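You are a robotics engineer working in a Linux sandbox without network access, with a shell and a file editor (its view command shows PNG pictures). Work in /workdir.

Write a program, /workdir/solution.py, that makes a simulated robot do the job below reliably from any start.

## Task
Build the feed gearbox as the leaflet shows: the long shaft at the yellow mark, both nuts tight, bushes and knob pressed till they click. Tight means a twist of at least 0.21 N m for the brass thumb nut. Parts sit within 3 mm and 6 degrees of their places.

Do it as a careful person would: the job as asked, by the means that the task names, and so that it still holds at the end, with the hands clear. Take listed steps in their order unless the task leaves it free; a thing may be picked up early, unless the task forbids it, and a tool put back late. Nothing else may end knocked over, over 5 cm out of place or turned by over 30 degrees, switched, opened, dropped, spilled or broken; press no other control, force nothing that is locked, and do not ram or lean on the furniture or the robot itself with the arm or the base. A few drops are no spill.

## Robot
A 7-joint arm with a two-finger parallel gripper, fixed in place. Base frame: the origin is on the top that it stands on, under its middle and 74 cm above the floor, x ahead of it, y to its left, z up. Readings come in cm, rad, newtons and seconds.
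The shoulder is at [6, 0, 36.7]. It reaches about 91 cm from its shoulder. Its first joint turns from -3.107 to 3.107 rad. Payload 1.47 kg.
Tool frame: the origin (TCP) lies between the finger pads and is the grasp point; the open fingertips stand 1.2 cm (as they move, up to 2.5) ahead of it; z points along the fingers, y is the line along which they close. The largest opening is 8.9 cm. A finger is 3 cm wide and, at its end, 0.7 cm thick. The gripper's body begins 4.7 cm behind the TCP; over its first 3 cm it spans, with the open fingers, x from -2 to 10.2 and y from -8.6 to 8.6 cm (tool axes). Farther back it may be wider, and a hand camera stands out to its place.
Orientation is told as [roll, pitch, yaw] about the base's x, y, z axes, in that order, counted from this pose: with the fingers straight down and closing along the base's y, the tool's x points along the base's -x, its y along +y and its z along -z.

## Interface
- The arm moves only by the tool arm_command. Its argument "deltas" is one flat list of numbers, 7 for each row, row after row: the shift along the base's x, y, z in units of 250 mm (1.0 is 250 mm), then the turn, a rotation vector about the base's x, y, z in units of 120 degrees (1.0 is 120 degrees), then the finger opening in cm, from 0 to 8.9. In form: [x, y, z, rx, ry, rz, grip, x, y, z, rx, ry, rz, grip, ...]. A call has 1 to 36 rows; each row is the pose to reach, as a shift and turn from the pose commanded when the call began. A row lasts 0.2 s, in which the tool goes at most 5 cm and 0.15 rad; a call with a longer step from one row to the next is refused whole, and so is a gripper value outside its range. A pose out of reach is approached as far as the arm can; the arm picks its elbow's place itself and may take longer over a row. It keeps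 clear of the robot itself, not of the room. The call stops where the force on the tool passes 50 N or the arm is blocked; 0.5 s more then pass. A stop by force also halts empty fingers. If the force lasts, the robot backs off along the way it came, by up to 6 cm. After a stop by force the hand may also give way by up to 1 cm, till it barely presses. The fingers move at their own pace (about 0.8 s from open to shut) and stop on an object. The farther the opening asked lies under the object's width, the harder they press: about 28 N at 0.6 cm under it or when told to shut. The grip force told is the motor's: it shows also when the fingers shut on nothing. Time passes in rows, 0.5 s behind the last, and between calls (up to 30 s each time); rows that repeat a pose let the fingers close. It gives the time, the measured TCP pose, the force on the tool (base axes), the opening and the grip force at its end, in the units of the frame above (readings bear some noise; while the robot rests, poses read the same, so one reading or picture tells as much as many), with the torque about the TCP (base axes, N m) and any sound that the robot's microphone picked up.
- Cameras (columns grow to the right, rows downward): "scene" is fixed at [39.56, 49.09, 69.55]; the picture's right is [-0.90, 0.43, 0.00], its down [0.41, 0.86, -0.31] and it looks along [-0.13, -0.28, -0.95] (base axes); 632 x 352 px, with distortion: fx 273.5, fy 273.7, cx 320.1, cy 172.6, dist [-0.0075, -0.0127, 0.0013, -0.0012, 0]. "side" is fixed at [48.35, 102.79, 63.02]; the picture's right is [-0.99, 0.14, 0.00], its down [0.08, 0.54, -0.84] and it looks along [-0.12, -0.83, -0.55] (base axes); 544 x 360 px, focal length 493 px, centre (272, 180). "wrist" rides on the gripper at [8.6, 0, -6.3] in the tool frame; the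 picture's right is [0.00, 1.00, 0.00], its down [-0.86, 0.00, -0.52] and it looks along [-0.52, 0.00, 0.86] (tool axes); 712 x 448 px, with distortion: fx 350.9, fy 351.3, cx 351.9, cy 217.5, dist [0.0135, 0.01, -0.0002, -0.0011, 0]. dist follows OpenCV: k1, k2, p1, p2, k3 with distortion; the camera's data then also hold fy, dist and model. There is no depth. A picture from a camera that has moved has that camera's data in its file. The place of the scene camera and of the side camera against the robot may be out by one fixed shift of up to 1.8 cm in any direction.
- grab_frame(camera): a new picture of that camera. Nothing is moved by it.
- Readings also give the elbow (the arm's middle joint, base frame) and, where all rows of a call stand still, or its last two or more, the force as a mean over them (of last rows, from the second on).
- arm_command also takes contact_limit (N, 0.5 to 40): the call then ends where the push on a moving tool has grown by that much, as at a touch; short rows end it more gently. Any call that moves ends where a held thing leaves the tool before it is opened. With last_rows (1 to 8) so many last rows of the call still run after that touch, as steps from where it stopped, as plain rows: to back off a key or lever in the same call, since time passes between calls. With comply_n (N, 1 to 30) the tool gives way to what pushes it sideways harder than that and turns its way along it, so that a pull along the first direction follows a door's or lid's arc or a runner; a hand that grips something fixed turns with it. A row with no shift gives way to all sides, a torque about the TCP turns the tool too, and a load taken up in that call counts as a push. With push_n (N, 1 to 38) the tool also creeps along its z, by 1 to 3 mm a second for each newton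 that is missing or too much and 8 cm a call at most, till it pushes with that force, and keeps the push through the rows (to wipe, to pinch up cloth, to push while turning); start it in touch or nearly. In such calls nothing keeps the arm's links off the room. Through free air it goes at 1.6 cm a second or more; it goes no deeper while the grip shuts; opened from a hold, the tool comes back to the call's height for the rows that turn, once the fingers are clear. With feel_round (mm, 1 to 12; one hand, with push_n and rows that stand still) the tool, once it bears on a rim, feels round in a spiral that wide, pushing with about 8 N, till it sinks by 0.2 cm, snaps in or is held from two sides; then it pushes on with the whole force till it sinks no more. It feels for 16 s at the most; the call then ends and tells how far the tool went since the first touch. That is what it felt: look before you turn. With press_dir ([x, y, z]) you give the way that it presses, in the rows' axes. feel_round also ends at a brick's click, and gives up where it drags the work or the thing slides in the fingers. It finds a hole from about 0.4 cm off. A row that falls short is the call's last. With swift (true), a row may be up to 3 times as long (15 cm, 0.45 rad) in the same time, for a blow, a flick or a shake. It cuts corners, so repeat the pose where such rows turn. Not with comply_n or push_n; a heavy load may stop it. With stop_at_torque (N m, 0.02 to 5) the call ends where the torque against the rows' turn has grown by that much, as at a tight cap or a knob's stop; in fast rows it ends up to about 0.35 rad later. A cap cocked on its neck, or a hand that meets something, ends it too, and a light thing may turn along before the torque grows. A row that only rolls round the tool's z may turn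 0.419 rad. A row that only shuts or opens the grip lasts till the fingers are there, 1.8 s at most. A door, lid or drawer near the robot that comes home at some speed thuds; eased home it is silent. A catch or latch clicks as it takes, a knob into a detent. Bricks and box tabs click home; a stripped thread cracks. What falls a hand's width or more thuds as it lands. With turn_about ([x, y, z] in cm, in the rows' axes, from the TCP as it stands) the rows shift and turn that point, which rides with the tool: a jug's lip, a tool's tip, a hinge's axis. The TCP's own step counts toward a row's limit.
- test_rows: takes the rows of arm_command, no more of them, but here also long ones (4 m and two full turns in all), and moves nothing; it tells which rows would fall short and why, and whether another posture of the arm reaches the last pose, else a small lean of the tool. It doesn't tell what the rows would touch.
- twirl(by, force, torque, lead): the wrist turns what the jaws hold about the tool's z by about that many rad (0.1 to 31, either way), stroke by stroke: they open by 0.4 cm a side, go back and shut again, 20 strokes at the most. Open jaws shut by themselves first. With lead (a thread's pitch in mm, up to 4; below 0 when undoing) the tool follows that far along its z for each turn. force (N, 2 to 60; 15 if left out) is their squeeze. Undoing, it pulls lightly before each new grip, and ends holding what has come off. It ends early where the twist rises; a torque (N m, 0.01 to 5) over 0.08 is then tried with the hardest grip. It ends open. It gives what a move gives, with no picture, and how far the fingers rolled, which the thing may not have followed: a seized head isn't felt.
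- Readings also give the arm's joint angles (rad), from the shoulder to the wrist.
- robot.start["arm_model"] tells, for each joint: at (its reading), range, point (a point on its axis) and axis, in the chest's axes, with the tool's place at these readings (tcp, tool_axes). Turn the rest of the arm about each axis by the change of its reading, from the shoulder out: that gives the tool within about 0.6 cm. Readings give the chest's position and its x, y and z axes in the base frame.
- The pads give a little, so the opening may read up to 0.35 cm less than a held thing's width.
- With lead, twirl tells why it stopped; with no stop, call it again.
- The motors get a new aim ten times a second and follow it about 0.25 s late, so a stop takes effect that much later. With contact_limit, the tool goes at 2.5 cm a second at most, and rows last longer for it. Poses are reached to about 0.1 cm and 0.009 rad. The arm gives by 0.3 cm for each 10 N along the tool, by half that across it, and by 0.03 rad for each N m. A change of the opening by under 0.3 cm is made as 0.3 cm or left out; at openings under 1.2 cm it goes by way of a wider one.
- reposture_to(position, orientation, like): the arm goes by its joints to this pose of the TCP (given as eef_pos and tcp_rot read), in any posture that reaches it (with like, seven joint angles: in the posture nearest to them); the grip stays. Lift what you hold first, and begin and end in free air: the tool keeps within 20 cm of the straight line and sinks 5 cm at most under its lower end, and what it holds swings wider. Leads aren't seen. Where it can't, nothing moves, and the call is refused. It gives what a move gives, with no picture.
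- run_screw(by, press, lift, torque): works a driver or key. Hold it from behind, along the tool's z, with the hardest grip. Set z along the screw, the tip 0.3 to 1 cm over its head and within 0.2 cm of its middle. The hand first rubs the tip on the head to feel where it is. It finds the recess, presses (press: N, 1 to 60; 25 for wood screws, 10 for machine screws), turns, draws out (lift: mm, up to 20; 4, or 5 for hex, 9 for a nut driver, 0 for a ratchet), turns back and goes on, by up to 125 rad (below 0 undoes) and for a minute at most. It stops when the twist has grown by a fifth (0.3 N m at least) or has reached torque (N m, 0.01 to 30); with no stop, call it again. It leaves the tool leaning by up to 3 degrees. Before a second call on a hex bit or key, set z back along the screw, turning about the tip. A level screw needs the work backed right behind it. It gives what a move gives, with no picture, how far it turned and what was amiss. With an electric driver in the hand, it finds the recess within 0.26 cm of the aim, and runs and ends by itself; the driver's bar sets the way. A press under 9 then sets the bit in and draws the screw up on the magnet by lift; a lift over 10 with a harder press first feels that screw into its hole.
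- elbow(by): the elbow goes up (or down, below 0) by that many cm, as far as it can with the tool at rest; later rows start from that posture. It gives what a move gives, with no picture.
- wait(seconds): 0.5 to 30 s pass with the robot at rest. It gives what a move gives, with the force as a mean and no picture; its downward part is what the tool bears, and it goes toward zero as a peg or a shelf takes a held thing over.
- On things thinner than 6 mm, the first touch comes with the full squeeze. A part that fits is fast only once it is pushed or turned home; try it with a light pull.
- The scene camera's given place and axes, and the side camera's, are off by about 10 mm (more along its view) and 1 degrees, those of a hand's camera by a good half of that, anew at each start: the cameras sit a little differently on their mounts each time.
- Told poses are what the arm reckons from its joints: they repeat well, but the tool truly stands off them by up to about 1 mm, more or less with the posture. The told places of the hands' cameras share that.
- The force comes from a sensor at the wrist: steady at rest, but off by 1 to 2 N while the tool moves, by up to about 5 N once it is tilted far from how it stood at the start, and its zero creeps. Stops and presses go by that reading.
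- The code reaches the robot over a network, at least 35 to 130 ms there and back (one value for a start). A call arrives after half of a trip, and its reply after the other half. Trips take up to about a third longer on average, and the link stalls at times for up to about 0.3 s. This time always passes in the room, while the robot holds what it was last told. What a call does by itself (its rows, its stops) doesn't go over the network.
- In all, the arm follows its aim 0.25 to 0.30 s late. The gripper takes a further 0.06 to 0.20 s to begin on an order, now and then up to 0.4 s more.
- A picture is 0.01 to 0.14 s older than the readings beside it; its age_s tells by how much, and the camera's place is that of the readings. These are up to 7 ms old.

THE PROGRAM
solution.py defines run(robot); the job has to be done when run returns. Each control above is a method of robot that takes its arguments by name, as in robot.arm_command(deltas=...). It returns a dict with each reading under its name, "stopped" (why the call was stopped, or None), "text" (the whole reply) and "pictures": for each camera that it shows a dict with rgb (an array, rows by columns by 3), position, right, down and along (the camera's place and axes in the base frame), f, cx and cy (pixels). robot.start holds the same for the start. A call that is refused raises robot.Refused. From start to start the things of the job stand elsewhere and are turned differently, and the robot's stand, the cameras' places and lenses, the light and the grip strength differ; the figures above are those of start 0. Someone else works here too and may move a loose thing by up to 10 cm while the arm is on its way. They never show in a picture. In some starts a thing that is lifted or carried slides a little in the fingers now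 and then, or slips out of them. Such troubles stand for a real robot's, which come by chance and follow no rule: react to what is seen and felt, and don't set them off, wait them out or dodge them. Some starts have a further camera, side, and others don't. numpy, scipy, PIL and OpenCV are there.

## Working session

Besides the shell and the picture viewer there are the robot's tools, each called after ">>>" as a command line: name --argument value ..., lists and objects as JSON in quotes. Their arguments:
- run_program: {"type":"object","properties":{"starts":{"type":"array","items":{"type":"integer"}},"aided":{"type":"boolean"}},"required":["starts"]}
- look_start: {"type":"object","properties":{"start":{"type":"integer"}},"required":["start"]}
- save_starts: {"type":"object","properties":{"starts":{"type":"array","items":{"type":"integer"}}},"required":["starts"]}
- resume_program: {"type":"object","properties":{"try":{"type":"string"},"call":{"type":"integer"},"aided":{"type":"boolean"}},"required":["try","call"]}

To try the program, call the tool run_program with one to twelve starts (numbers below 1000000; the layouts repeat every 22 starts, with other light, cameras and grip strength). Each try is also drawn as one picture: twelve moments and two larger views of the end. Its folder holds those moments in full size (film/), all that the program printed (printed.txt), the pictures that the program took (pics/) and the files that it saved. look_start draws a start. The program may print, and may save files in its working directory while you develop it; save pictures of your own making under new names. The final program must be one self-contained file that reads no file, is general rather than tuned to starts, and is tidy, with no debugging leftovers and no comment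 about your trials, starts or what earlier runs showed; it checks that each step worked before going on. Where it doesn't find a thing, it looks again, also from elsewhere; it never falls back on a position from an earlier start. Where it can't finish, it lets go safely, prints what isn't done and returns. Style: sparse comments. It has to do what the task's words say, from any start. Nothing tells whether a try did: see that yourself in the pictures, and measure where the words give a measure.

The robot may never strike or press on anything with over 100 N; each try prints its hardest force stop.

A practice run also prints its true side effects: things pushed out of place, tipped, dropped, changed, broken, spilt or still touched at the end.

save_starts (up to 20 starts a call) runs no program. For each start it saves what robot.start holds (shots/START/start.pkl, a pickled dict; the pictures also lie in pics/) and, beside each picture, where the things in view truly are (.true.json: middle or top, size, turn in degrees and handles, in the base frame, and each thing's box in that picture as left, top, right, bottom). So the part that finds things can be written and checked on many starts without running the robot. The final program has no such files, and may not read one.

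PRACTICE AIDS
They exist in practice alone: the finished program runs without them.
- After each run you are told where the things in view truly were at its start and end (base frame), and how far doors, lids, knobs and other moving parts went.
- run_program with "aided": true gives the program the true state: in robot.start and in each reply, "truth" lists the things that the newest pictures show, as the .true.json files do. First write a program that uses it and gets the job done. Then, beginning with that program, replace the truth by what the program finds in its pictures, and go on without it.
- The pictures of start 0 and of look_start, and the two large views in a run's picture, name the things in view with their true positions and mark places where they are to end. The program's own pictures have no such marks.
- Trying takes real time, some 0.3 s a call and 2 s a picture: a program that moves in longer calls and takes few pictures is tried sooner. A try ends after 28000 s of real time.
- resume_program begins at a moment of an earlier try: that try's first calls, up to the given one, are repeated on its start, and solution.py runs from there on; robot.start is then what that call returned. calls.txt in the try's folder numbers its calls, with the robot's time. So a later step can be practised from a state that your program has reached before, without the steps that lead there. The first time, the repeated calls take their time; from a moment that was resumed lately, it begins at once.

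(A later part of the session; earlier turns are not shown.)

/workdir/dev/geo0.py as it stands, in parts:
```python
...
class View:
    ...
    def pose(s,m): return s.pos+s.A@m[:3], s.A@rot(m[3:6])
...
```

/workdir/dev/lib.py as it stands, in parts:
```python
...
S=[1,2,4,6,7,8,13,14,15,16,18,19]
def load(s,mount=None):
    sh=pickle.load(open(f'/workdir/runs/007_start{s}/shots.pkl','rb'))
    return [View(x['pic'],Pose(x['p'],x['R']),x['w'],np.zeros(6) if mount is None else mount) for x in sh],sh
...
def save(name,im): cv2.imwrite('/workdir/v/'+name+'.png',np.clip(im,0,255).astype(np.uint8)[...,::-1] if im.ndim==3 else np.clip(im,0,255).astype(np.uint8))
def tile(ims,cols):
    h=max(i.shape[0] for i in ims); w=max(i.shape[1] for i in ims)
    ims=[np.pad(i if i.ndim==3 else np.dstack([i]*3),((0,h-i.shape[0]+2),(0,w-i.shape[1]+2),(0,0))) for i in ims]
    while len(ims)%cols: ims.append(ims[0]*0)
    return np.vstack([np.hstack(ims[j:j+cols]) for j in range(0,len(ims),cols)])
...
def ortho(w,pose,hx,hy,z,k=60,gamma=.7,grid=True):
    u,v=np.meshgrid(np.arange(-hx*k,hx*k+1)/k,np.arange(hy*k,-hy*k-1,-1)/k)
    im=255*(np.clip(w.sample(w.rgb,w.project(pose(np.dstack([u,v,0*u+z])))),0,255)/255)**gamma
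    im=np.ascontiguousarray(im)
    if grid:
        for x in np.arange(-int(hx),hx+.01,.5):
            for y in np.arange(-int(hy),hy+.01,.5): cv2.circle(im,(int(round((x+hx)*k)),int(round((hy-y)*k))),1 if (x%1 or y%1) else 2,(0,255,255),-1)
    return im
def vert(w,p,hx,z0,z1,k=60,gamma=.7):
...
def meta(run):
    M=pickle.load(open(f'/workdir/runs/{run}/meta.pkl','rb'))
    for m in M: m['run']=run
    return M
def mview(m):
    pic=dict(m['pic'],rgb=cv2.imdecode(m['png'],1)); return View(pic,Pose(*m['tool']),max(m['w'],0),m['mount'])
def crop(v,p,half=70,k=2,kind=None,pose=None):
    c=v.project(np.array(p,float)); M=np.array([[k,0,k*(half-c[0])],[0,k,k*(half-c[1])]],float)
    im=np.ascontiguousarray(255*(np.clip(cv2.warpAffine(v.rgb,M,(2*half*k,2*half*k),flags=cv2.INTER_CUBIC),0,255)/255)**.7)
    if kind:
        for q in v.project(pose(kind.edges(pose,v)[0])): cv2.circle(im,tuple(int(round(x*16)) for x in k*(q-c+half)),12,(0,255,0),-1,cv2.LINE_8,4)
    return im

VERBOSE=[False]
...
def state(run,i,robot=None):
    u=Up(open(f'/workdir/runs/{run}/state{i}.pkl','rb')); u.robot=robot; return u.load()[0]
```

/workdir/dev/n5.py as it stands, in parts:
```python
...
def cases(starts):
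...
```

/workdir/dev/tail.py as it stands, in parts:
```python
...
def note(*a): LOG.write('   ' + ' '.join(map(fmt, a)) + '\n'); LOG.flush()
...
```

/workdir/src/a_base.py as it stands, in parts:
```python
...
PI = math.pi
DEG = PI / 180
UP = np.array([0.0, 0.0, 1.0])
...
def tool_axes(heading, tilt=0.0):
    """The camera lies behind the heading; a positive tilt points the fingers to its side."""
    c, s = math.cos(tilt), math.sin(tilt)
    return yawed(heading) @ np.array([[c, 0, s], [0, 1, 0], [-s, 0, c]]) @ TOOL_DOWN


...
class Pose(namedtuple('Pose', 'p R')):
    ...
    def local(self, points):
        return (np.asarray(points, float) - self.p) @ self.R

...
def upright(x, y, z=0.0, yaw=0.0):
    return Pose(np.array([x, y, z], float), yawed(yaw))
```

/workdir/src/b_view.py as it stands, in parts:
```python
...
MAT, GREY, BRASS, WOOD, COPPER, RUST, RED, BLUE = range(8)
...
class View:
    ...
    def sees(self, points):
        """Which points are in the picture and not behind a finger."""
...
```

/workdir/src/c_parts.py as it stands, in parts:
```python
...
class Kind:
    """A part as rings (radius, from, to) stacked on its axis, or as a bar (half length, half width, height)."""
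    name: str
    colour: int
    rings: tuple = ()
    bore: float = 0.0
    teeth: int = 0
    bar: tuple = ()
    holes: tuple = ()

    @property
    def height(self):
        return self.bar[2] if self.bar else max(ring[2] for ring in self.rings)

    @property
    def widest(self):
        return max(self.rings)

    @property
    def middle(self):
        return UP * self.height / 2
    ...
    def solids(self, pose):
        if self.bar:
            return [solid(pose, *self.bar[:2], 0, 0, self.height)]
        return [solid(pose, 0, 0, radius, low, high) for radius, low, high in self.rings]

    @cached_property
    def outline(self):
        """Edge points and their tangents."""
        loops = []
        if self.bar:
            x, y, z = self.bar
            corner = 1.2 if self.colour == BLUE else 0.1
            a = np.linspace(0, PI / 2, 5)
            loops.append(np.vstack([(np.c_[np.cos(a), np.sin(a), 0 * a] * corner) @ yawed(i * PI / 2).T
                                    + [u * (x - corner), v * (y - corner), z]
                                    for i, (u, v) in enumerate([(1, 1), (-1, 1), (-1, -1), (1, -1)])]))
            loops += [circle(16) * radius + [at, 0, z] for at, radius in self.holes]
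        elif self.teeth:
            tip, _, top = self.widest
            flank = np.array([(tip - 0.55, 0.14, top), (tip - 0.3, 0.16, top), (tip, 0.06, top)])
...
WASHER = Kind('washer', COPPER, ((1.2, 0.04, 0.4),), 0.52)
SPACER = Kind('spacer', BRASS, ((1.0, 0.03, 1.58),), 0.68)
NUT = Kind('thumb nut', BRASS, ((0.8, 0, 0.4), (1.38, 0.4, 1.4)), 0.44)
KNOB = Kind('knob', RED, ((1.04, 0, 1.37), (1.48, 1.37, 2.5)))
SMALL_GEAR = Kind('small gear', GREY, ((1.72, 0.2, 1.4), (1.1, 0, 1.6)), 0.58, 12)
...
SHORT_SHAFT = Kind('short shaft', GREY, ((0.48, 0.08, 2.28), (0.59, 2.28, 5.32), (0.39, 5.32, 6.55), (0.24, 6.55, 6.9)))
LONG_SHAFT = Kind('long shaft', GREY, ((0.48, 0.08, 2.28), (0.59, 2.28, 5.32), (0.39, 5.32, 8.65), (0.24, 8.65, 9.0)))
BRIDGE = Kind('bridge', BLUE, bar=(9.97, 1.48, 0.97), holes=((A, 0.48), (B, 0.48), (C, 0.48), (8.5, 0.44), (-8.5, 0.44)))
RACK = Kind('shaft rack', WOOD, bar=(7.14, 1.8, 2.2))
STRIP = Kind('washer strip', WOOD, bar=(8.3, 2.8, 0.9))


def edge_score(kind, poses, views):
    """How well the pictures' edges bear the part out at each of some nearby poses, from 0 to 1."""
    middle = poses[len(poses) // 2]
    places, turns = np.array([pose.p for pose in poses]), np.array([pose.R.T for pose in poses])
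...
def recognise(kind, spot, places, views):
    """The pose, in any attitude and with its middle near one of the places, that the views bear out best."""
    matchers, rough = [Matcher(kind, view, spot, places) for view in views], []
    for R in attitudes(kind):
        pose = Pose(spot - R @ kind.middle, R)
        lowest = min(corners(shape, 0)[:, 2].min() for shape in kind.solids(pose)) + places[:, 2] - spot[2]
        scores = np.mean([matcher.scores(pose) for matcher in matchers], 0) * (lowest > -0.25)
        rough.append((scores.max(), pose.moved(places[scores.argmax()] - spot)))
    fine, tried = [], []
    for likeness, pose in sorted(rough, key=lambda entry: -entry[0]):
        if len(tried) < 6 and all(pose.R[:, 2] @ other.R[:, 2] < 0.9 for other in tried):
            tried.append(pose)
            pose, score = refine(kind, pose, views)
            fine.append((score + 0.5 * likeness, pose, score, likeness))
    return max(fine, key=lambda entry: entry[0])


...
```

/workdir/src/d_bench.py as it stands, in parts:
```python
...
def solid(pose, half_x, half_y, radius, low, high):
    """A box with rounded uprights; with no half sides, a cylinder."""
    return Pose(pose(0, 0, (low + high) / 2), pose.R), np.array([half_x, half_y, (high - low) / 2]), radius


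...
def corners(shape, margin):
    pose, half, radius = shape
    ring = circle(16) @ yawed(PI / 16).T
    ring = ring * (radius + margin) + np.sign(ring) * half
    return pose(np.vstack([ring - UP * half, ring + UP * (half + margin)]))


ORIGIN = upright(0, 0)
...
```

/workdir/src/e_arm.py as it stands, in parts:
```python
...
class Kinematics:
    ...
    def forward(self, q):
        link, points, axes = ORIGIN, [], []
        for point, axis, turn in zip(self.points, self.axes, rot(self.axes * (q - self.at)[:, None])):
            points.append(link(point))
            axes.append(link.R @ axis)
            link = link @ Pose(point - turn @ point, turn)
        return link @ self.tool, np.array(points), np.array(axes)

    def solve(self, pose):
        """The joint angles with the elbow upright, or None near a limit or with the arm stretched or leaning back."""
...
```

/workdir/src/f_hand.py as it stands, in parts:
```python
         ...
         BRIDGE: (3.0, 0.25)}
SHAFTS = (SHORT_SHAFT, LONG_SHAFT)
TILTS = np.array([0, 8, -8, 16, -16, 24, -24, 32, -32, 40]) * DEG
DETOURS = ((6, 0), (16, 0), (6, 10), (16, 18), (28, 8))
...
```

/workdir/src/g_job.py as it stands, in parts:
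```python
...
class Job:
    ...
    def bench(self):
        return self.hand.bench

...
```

```bash
cd /workdir && grep -v '^#' runs/017_start3/log.txt | tail -40; python - <<'E'
import json,glob
f=sorted(glob.glob('shots/0/**/*.true.json',recursive=True))
print(f)
d=json.load(open(f[0]))
for t in (d if isinstance(d,list) else d.get('things',d)):
    print({k:v for k,v in t.items() if k not in('box',)})
E
```

```text
   calibrated [0.179, -0.427, 0.45, 0.003, -0.013, -0.002] [43.46, 25.73, 0.0] 44.90 0.10
   calibrated [0.057, -0.534, 0.476, 0.0, -0.011, -0.003] [43.45, 25.76, 0.0] 44.95 0.10
   found [('washer', [-29.5, -8.0]), ('washer', [-24.0, -8.0]), ('washer', [-18.5, -8.0]), ('long shaft', [23.5, -8.0]), ('short shaft', [18.7, -8.0]), ('short shaft', [28.3, -8.0]), ('large gear', [-23.6, 8.2]), ('large gear', [-8.6, -9.5]), ('spacer', [-24.4, -12.3]), ('bridge', [-1.1, 12.9]), ('knob', [-31.5, 8.6]), ('spacer', [34.3, 5.2]), ('thumb nut', [25.5, 7.5]), ('thumb nut', [-17.3, 17.2]), ('bush', [25.0, -2.9]), ('bush', [35.3, -0.9]), ('bush', [15.0, 1.9]), ('small gear', [-13.5, 9.7]), ('small gear', [14.4, 8.7])] missing []
==== step 0 bush after call 40 wall 12:00:15
   locate bush [0.025, -0.015, 0.0] 0.00 0.82
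   grasp bush [52.74, 37.67, 4.14] -140.00 0.00 3.50
   locate bush [-0.02, -0.02, 0.0] 0.00 0.66
   hold [-0.01, -0.056, -0.02] -0.19 0.49 0.41
   sink 1.05 1.10 [3.99, -0.05]
   touch 0.15
   pressed 0.04 True
==== step 1 bush after call 73 wall 12:02:08
   locate bush [0.0, -0.035, 0.0] 0.00 0.81
   grasp bush [62.8, 41.41, 4.14] 170.00 0.00 3.50
   locate bush [-0.025, 0.01, 0.0] 0.00 0.71
   hold [0.049, -0.075, -0.041] -0.19 0.57 0.44
   sink 1.05 2.49 [-0.015, -0.02]
   sink 1.05 2.57 [-0.196, 0.092]
   sink 1.05 2.59 [0.29, -0.094]
   sink 1.05 1.09 [-0.037, -0.111]
   touch 0.15
   pressed 0.01 True
==== step 2 bush after call 117 wall 12:04:08
   locate bush [0.0, -0.01, 0.0] 0.00 0.81
   grasp bush [68.59, 49.63, 4.18] -140.00 32.00 3.50
   locate bush [0.02, 0.0, 0.0] 0.00 0.72
   TROUBLE the bush slipped out of the fingers
   found [('washer', [-29.5, -8.0]), ('washer', [-24.0, -8.0]), ('washer', [-18.5, -8.0]), ('long shaft', [23.5, -8.0]), ('short shaft', [18.7, -8.0]), ('short shaft', [28.3, -8.0]), ('large gear', [-8.6, -9.5]), ('large gear', [-23.6, 8.2]), ('spacer', [-24.4, -12.3]), ('knob', [-31.5, 8.6]), ('thumb nut', [-17.4, 17.2]), ('bridge', [-1.1, 12.8]), ('thumb nut', [25.5, 7.5]), ('spacer', [34.3, 5.2]), ('small gear', [-13.5, 9.6]), ('small gear', [14.3, 8.7])] missing ['bush']
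   TROUBLE no bush is to be seen
   found [('washer', [-29.5, -8.0]), ('washer', [-24.0, -8.0]), ('washer', [-18.5, -8.0]), ('long shaft', [23.5, -8.0]), ('short shaft', [18.7, -8.0]), ('short shaft', [28.3, -8.0]), ('large gear', [-8.6, -9.5]), ('large gear', [-23.6, 8.2]), ('spacer', [-24.4, -12.3]), ('knob', [-31.5, 8.6]), ('thumb nut', [-17.3, 17.2]), ('bridge', [-1.1, 12.9]), ('thumb nut', [25.5, 7.5]), ('spacer', [34.2, 5.2]), ('small gear', [14.3, 8.7]), ('small gear', [-13.5, 9.7])] missing ['bush']
   TROUBLE no bush is to be seen
   found [('washer', [-29.5, -8.0]), ('washer', [-24.0, -8.0]), ('washer', [-18.5, -8.0]), ('long shaft', [23.5, -8.0]), ('short shaft', [18.7, -8.0]), ('short shaft', [28.3, -8.0]), ('large gear', [-8.6, -9.5]), ('large gear', [-23.6, 8.2]), ('spacer', [-24.4, -12.3]), ('thumb nut', [-17.4, 17.1]), ('knob', [-31.5, 8.6]), ('bridge', [-1.1, 12.9]), ('thumb nut', [25.5, 7.5]), ('spacer', [34.3, 5.2]), ('small gear', [-13.5, 9.7]), ('small gear', [14.4, 8.7])] missing ['bush']
Traceback (most recent call last):
  File "solution.py", line 1343, in run
    snapshot(i); JOB.do(STEPS[i])
                 ~~~~~~^^^^^^^^^^
  File "solution.py", line 1291, in do
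    raise Trouble(f'the {step.kind.name} could not be fitted')
<run_path>.Trouble: the bush could not be fitted
['shots/0/pics/000_scene.true.json', 'shots/0/pics/000_side.true.json', 'shots/0/pics/000_wrist.true.json']
{'name': 'long gear shaft', 'centre': [62.2, 33.2, 5.1], 'size': [1.1, 1.3, 9.0], 'yaw': -135.0, 'tilt': 0, 'foot_top_z': [0.6, 9.6]}
{'name': 'shaft washer', 'centre': [32.5, 3.5, 2.1], 'size': [2.4, 2.4, 0.4], 'yaw': -135.0, 'tilt': 0, 'foot_top_z': [1.9, 2.3]}
{'name': 'short gear shaft', 'centre': [65.6, 36.6, 4.0], 'size': [1.1, 1.3, 6.9], 'yaw': -135.0, 'tilt': 0, 'foot_top_z': [0.6, 7.5]}
{'name': 'shaft washer', 'centre': [28.6, -0.3, 2.1], 'size': [2.4, 2.4, 0.4], 'yaw': -135.0, 'tilt': 0, 'foot_top_z': [1.9, 2.3]}
{'name': 'short gear shaft', 'centre': [58.8, 29.9, 4.0], 'size': [1.1, 1.3, 6.9], 'yaw': -135.0, 'tilt': 0, 'foot_top_z': [0.6, 7.5]}
{'name': 'shaft washer', 'centre': [24.7, -4.2, 2.1], 'size': [2.4, 2.4, 0.4], 'yaw': -135.0, 'tilt': 0, 'foot_top_z': [1.9, 2.3]}
{'name': 'small gear', 'centre': [26.5, 18.8, 0.8], 'size': [3.4, 3.4, 1.6], 'yaw': -117.0, 'tilt': 0, 'foot_top_z': [0.0, 1.6]}
{'name': 'large gear', 'centre': [18.2, 5.5, 0.8], 'size': [5.4, 5.4, 1.6], 'yaw': -172.0, 'tilt': 0, 'foot_top_z': [0.0, 1.6]}
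{'name': 'small gear', 'centre': [48.3, 35.8, 0.8], 'size': [3.4, 3.4, 1.6], 'yaw': 136.0, 'tilt': 0, 'foot_top_z': [0.0, 1.6]}
{'name': 'large gear', 'centre': [37.9, 7.8, 0.8], 'size': [5.4, 5.4, 1.6], 'yaw': -36.0, 'tilt': 0, 'foot_top_z': [0.0, 1.6]}
{'name': 'gear spacer', 'centre': [44.4, 19.3, 0.8], 'size': [2.0, 2.0, 1.6], 'yaw': -43.0, 'tilt': 0, 'foot_top_z': [0.0, 1.6]}
{'name': 'gear spacer', 'centre': [54.4, 17.6, 0.8], 'size': [2.0, 2.0, 1.6], 'yaw': 134.0, 'tilt': 0, 'foot_top_z': [0.0, 1.6]}
{'name': 'gear bridge', 'centre': [32.4, 33.4, 0.5], 'size': [20.0, 3.0, 1.0], 'yaw': -162.0, 'tilt': 0, 'foot_top_z': [0.0, 1.0]}
{'name': 'flanged bush', 'centre': [68.9, 46.2, 1.2], 'size': [2.4, 2.4, 2.3], 'yaw': 105.0, 'tilt': 0, 'foot_top_z': [0.0, 2.3]}
{'name': 'flanged bush', 'centre': [57.7, 38.2, 1.2], 'size': [2.4, 2.4, 2.3], 'yaw': -163.0, 'tilt': 0, 'foot_top_z': [0.0, 2.3]}
{'name': 'flanged bush', 'centre': [48.9, 23.5, 1.2], 'size': [2.4, 2.4, 2.3], 'yaw': 72.0, 'tilt': 0, 'foot_top_z': [0.0, 2.3]}
```

View /workdir/start0/pics/000_scene.png

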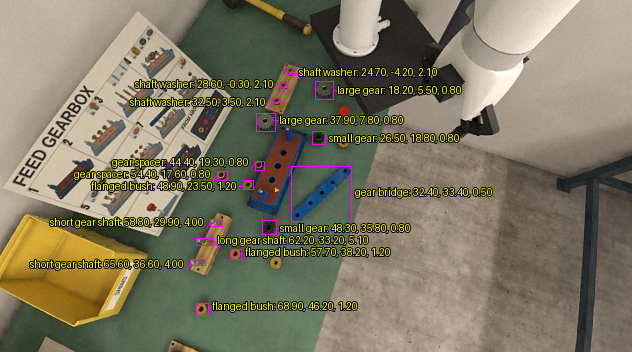

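```bash
cd /workdir && cat > dev/r1.py <<'E'
exec(open('/workdir/dev/lib.py').read())
ims=[]
for run in ('017_start1','017_start3','017_start9'):
    M=meta(run); i=[k for k,m in enumerate(M) if m['tag']=='lost'][0]
    print(run,i,M[i]['call'],M[i]['kind'],M[i]['tool'][0].round(1))
    ims.append(255*(mview(M[i]).rgb/255)**.7)
M=meta('017_start3'); ims.append(255*(mview(M[0]).rgb/255)**.7)
save('r1',tile(ims,2))
E
python dev/r1.py; grep -B12 -A3 'slipped' runs/017_start1/log.txt | cut -c1-220
```

```text
017_start1 31 174 long shaft [62.1 33.2 18.3]
017_start3 24 134 bush [68.6 49.6 16.6]
017_start9 16 56 bush [52.2 25.8 14.8]
#162 arm_  t273 p[62.14, 33.27, 18.26] yaw-165.1 F[0.1, -0.2, -0.6] Tz0.01 w2.21 q 
#163 arm_ {'contact_limit': 6} t276 p[62.14, 33.23, 13.3] yaw-165.1 F[0.2, -0.3, -0.7] Tz0.01 w2.21 q 
#164 arm_  t277 p[62.13, 33.25, 13.33] yaw-165.1 F[0.4, -0.3, -0.7] Tz0.01 w2.21 q 
#165 look 29
   locate shaft rack [-0.01, -0.015, 0.0] 0.00 0.70
#166 arm_  t278 p[62.13, 33.25, 13.33] yaw-165.1 F[0.3, -0.3, -0.6] Tz0.0 w2.21 q 
#167 arm_ {'contact_limit': 4} t282 p[62.15, 33.23, 6.35] yaw-165.1 F[0.1, 0.0, -0.4] Tz0.01 w2.21 q 
#168 arm_  t284 p[62.15, 33.22, 6.35] yaw-165.1 F[0.1, 0.0, -0.3] Tz0.0 w1.08 q 
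#169 arm_  t285 p[62.15, 33.22, 6.35] yaw-165.1 F[0.2, -0.2, -0.4] Tz0.01 w1.08 q 
#170 look 30
#171 arm_  t287 p[62.14, 33.22, 13.34] yaw-165.1 F[0.1, 0.1, -0.8] Tz0.0 w0.41 q stopped in row 8: the held thing left the tool
#172 arm_  t288 p[62.14, 33.19, 18.29] yaw-165.1 F[0.5, -0.1, -0.7] Tz0.0 w0.41 q 
   TROUBLE the long shaft slipped out of the fingers
#173 arm_  t290 p[62.14, 33.19, 18.26] yaw-165.1 F[0.3, -0.1, -0.8] Tz0.0 w0.41 q 
#174 look 31
#175 arm_  t291 p[62.14, 33.19, 18.26] yaw-165.1 F[0.4, -0.1, -0.7] Tz0.0 w1.08 q 
```

View /workdir/v/r1.png

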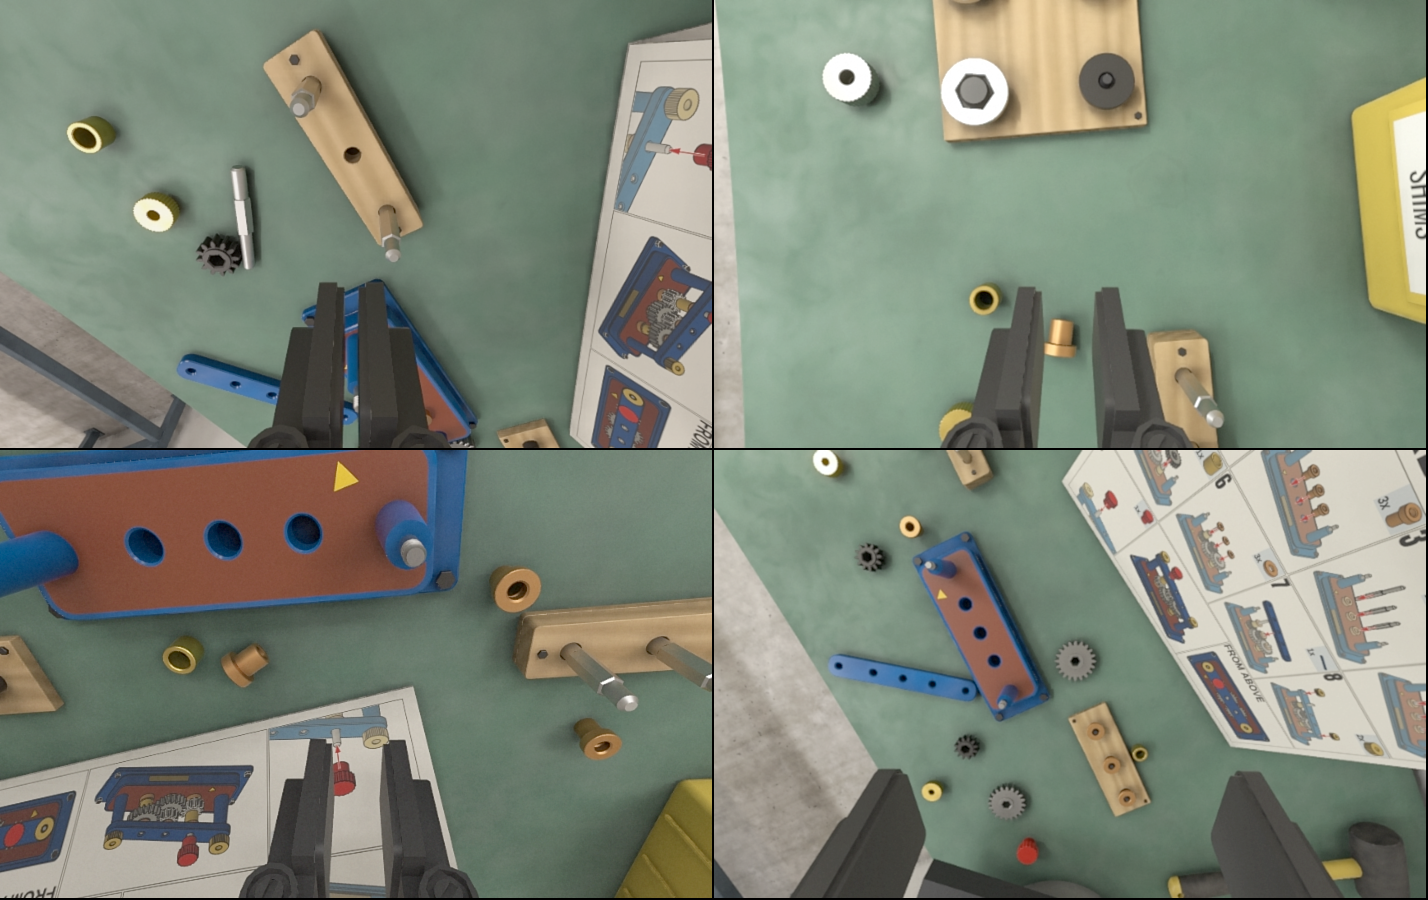

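```bash
cd /workdir && cat > dev/r2.py <<'E'
exec(open('/workdir/dev/lib.py').read())
K=Kinematics(pickle.load(open('shots/0/start.pkl','rb')))
print(K.limits.round(2).tolist())
for h,t in ((PI,0),(PI+1.5,0),(PI,55*DEG),(PI,-35*DEG),(PI+.7,55*DEG),(PI+1.5,55*DEG),(PI+1.5,35*DEG),(PI+2.6,-35*DEG)):
    T=Pose(np.array([50,0,4.]),tool_axes(h,t)); q=K.solve(T)
    if q is None: print(h,t,None); continue
    tool,P,Ax=K.forward(q); print(round(h-PI,1),round(t/DEG),q.round(2),P[3:].round(1).tolist(),T.local(P[4:]).round(1).tolist())
J=state('016_start2',16); M=meta('016_start2'); S=[f for f in J.bench.fixtures if f.kind is STRIP][0]; Rk=[f for f in J.bench.fixtures if f.kind is RACK][0]
ims=[]
W=[m for m in M if m['tag'] in('inspect','near') and m['kind']=='washer']
for m in W[-2:]:
    v=mview(m)
    for x in (-5.5,0,5.5):
        if v.sees(S.pose(x,0,2)): ims.append(vert(v,S.pose(x,0,0),2,0,4.5))
W=[m for m in M if m['tag'] in('inspect','near') and 'shaft' in m['kind']]
v=mview(W[-2]); ims.append(ortho(v,Rk.pose,2,2,2.2))
save('r2',tile(ims,4))
E
python dev/r2.py
```

```text
[[-3.05, 3.05], [-2.02, 2.06], [-3.05, 3.05], [-0.05, 3.16], [-3.05, 3.05], [-1.66, 3.11], [-3.05, 3.05]]
0.0 0 [ 0.    0.53  0.    2.33  0.    0.29 -0.  ] [[25.3, -0.0, 59.3], [42.4, -0.0, 28.7], [42.4, -0.0, 28.7], [50.0, 0.0, 19.0]] [[-7.6, 0.0, -24.7], [-7.6, 0.0, -24.7], [-0.0, -0.0, -15.0]]
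1.5 0 [ 0.    0.53  0.    2.33  0.    0.29 -1.5 ] [[25.3, -0.0, 59.3], [42.4, -0.0, 28.7], [42.4, -0.0, 28.7], [50.0, 0.0, 19.0]] [[-0.5, -7.6, -24.7], [-0.5, -7.6, -24.7], [0.0, -0.0, -15.0]]
0.0 55 [-0.    1.08 -0.    2.54 -0.   -1.44 -0.  ] [[34.3, -0.0, 45.9], [25.4, -0.0, 11.9], [25.4, -0.0, 11.9], [37.7, 0.0, 12.6]] [[-7.6, 0.0, -24.7], [-7.6, 0.0, -24.7], [-0.0, -0.0, -15.0]]
0.0 -35 [ 0.    0.86 -0.    1.66  0.    1.24 -0.  ] [[31.6, -0.0, 51.8], [57.9, -0.0, 28.6], [57.9, -0.0, 28.6], [58.6, 0.0, 16.3]] [[-7.6, 0.0, -24.7], [-7.6, 0.0, -24.7], [-0.0, -0.0, -15.0]]
3.8415926535897933 0.9599310885968813 None
4.641592653589793 0.9599310885968813 None
1.5 35 [-0.21  0.62  0.    2.17  1.01  0.74 -2.61] [[26.9, -4.5, 57.4], [45.5, -8.5, 28.0], [45.5, -8.5, 28.0], [49.4, -8.6, 16.3]] [[6.5, -3.9, -24.7], [6.5, -3.9, -24.7], [0.0, 0.0, -15.0]]
5.741592653589793 -0.6108652381980153 None
```

View /workdir/v/r2.png

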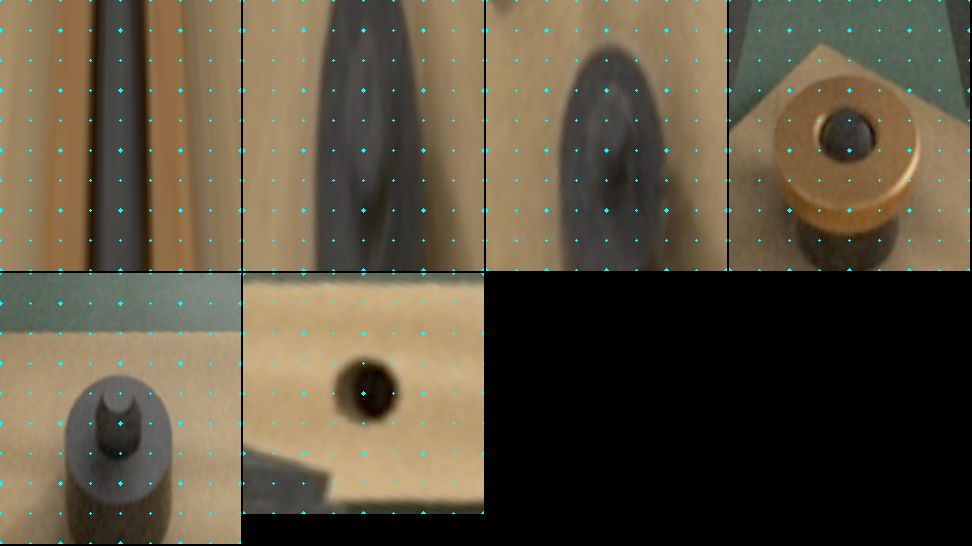

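```bash
cd /workdir && mkdir -p old/src3 && cp src/*.py old/src3/ && python - <<'E'
import re
def sub(f,a,b,n=1):
    s=open(f).read(); assert s.count(a)>=1,(f,a); assert n==0 or s.count(a)==n,(f,a,s.count(a)); open(f,'w').write(s.replace(a,b))
c='src/c_parts.py'
sub(c,"""    holes: tuple = ()

    @property
    def height""","""    holes: tuple = ()
    pegs: tuple = ()

    @property
    def height""")
sub(c,"""        if self.bar:
            return [solid(pose, *self.bar[:2], 0, 0, self.height)]
        return [solid(pose, 0, 0, radius, low, high) for radius, low, high in self.rings]
""","""        if self.bar:
            return [solid(pose, *self.bar[:2], 0, 0, self.height)] + [
                solid(pose @ upright(x, 0), 0, 0, radius, 0, top) for x in self.pegs for radius, top in PEG]
        return [solid(pose, 0, 0, radius, low, high) for radius, low, high in self.rings]

    @cached_property
    def hull(self):
        return np.vstack([corners(shape, 0) for shape in self.solids(ORIGIN)])

    def bottom(self, pose):
        return pose(self.hull)[:, 2].min()

    @cached_property
    def waist(self):
        \"\"\"Points midway between the pads, where they can bear on the part.\"\"\"
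        low, high = (0, self.height) if self.bar else self.widest[1:]
        return np.array([(x, 0, z) for x in (range(-9, 10) if self.bar else [0]) for z in np.linspace(low, high, 11)])
""")
sub(c,"NUT = Kind('thumb nut', BRASS, ((0.8, 0, 0.4), (1.38, 0.4, 1.4)), 0.44)","NUT = Kind('thumb nut', BRASS, ((0.8, 0, 0.48), (1.38, 0.48, 1.48)), 0.44)")
sub(c,"KNOB = Kind('knob', RED, ((1.04, 0, 1.37), (1.48, 1.37, 2.5)))","KNOB = Kind('knob', RED, ((1.04, 0, 1.45), (1.48, 1.45, 2.58)))")
sub(c,"""RACK = Kind('shaft rack', WOOD, bar=(7.14, 1.8, 2.2))
STRIP = Kind('washer strip', WOOD, bar=(8.3, 2.8, 0.9))
""","""RACK = Kind('shaft rack', WOOD, bar=(7.14, 1.8, 2.2))
STRIP = Kind('washer strip', WOOD, bar=(8.3, 2.8, 0.9), pegs=(-5.5, 0, 5.5))
PEG = ((0.85, 1.9), (0.38, 2.5))
SHAFTS = (SHORT_SHAFT, LONG_SHAFT)
SOCKETS = {RACK: ((0, 0.6, LONG_SHAFT), (-4.8, 0.6, SHORT_SHAFT), (4.8, 0.6, SHORT_SHAFT)),
           STRIP: tuple((x, 1.9, WASHER) for x in STRIP.pegs)}
""")
sub(c,"""        lowest = min(corners(shape, 0)[:, 2].min() for shape in kind.solids(pose)) + places[:, 2] - spot[2]
        scores = np.mean([matcher.scores(pose) for matcher in matchers], 0) * (lowest > -0.25)
""","""        above = kind.bottom(pose) + places[:, 2] - spot[2] > -0.15
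        scores = np.mean([matcher.scores(pose) for matcher in matchers], 0) * above
""")
sub('src/f_hand.py',"SHAFTS = (SHORT_SHAFT, LONG_SHAFT)\n","")
E
timeout 560 python dev/n5.py ra 0 2 7 10 12 17 2>&1 | grep -E 'nut|knob'
```

```text
0.1 knob         0.64 1.42 tilt 179 [23.33  6.54  1.33] 11s
0.2 thumb nut    0.75 1.23 tilt 1 [50.06 48.93  0.37] 7s
2.1 knob         0.60 1.34 tilt 179 [25.79  9.12  1.33] 11s
2.2 thumb nut    0.67 1.15 tilt 4 [18.35 31.98  0.4 ] 7s
7.2 knob         0.56 1.15 tilt 174 [31.55 23.09  2.77] 11s
7.3 thumb nut    0.78 1.22 tilt 1 [50.25 42.9   0.75] 7s
10.0 knob         0.58 1.35 tilt 179 [25.14 10.06  1.37] 11s
10.1 thumb nut    0.73 1.28 tilt 1 [44.45 54.27  0.43] 7s
12.1 knob         0.70 1.51 tilt 1 [26.8   3.36  1.31] 11s
12.6 thumb nut    0.77 1.30 tilt 1 [39.14  9.07  0.74] 7s
17.1 thumb nut    0.73 1.26 tilt 0 [49.63 45.82  0.4 ] 7s
```

```bash
cd /workdir && python - <<'E'
def sub(f,a,b,n=1):
    s=open(f).read(); assert s.count(a)==n,(f,a,s.count(a)); open(f,'w').write(s.replace(a,b))
sub('src/c_parts.py',"fine.append((score + 0.5 * likeness, pose, score, likeness))","fine.append((score + 0.5 * likeness + min(0, kind.bottom(pose) + 0.1), pose, score, likeness))\n    note('hyp', [(round(t, 2), round(math.acos(min(1, p.R[2, 2])) / DEG), round(kind.bottom(p), 2)) for t, p, *_ in fine])")
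E
cat > dev/n6.py <<'E'
exec(open('/workdir/dev/n5.py').read().split("if __name__")[0])
VERBOSE[0]=True; ims=[]
for s,n,ms,c,kind,t in cases([0,2,7,10,12,17]):
    if kind is not NUT: continue
    V=[mview(m) for m in ms]; r=min(kind.radius,2.5); spot=c+UP*.4
    places=spot+np.mgrid[-r:r:.15,-r:r:.15,-1.0:1.6:.15].reshape(3,-1).T
    tot,pose,score,like=recognise(kind,spot,places,V); print(s,n,round(tot,2))
    ims+=[crop(V[i],pose(kind.middle),40,3,kind,pose) for i in (1,)]+[crop(V[1],pose(kind.middle),40,3)]
save('ra',tile(ims,6))
E
python dev/n6.py
```

```text
   hyp [(np.float64(1.08), 1, np.float64(-0.38)), (np.float32(1.25), 178, np.float64(-0.03)), (np.float64(0.98), 23, np.float64(-0.17)), (np.float64(1.04), 25, np.float64(-0.12)), (np.float64(0.99), 22, np.float64(-0.17)), (np.float32(1.03), 25, np.float64(-0.03))]
0 2 1.25
   hyp [(np.float64(0.94), 4, np.float64(-0.4)), (np.float32(1.19), 178, np.float64(-0.08)), (np.float64(0.88), 23, np.float64(-0.17)), (np.float32(0.98), 22, np.float64(-0.04)), (np.float64(0.87), 27, np.float64(-0.2)), (np.float32(0.92), 23, np.float64(-0.07))]
2 2 1.19
   hyp [(np.float32(1.39), 1, np.float64(0.0)), (np.float64(1.07), 22, np.float64(-0.1)), (np.float32(1.01), 22, np.float64(0.13)), (np.float32(0.97), 26, np.float64(0.26)), (np.float64(1.01), 22, np.float64(-0.17)), (np.float32(0.94), 26, np.float64(0.39))]
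7 3 1.39
   hyp [(np.float64(1.14), 1, np.float64(-0.33)), (np.float32(1.2), 177, np.float64(-0.04)), (np.float64(1.08), 22, np.float64(-0.16)), (np.float32(1.09), 25, np.float64(0.04)), (np.float32(1.09), 23, np.float64(0.01)), (np.float64(1.05), 26, np.float64(-0.15))]
10 1 1.2
   hyp [(np.float32(1.42), 1, np.float64(-0.01)), (np.float32(0.88), 178, np.float64(0.47)), (np.float64(1.02), 22, np.float64(-0.16)), (np.float32(0.93), 26, np.float64(0.32)), (np.float64(1.01), 22, np.float64(-0.12)), (np.float32(0.87), 22, np.float64(0.34))]
12 6 1.42
   hyp [(np.float64(1.11), 0, np.float64(-0.35)), (np.float32(1.21), 178, np.float64(-0.01)), (np.float64(1.03), 22, np.float64(-0.17)), (np.float64(1.03), 24, np.float64(-0.18)), (np.float64(1.0), 23, np.float64(-0.17)), (np.float64(1.04), 22, np.float64(-0.17))]
17 1 1.21
```

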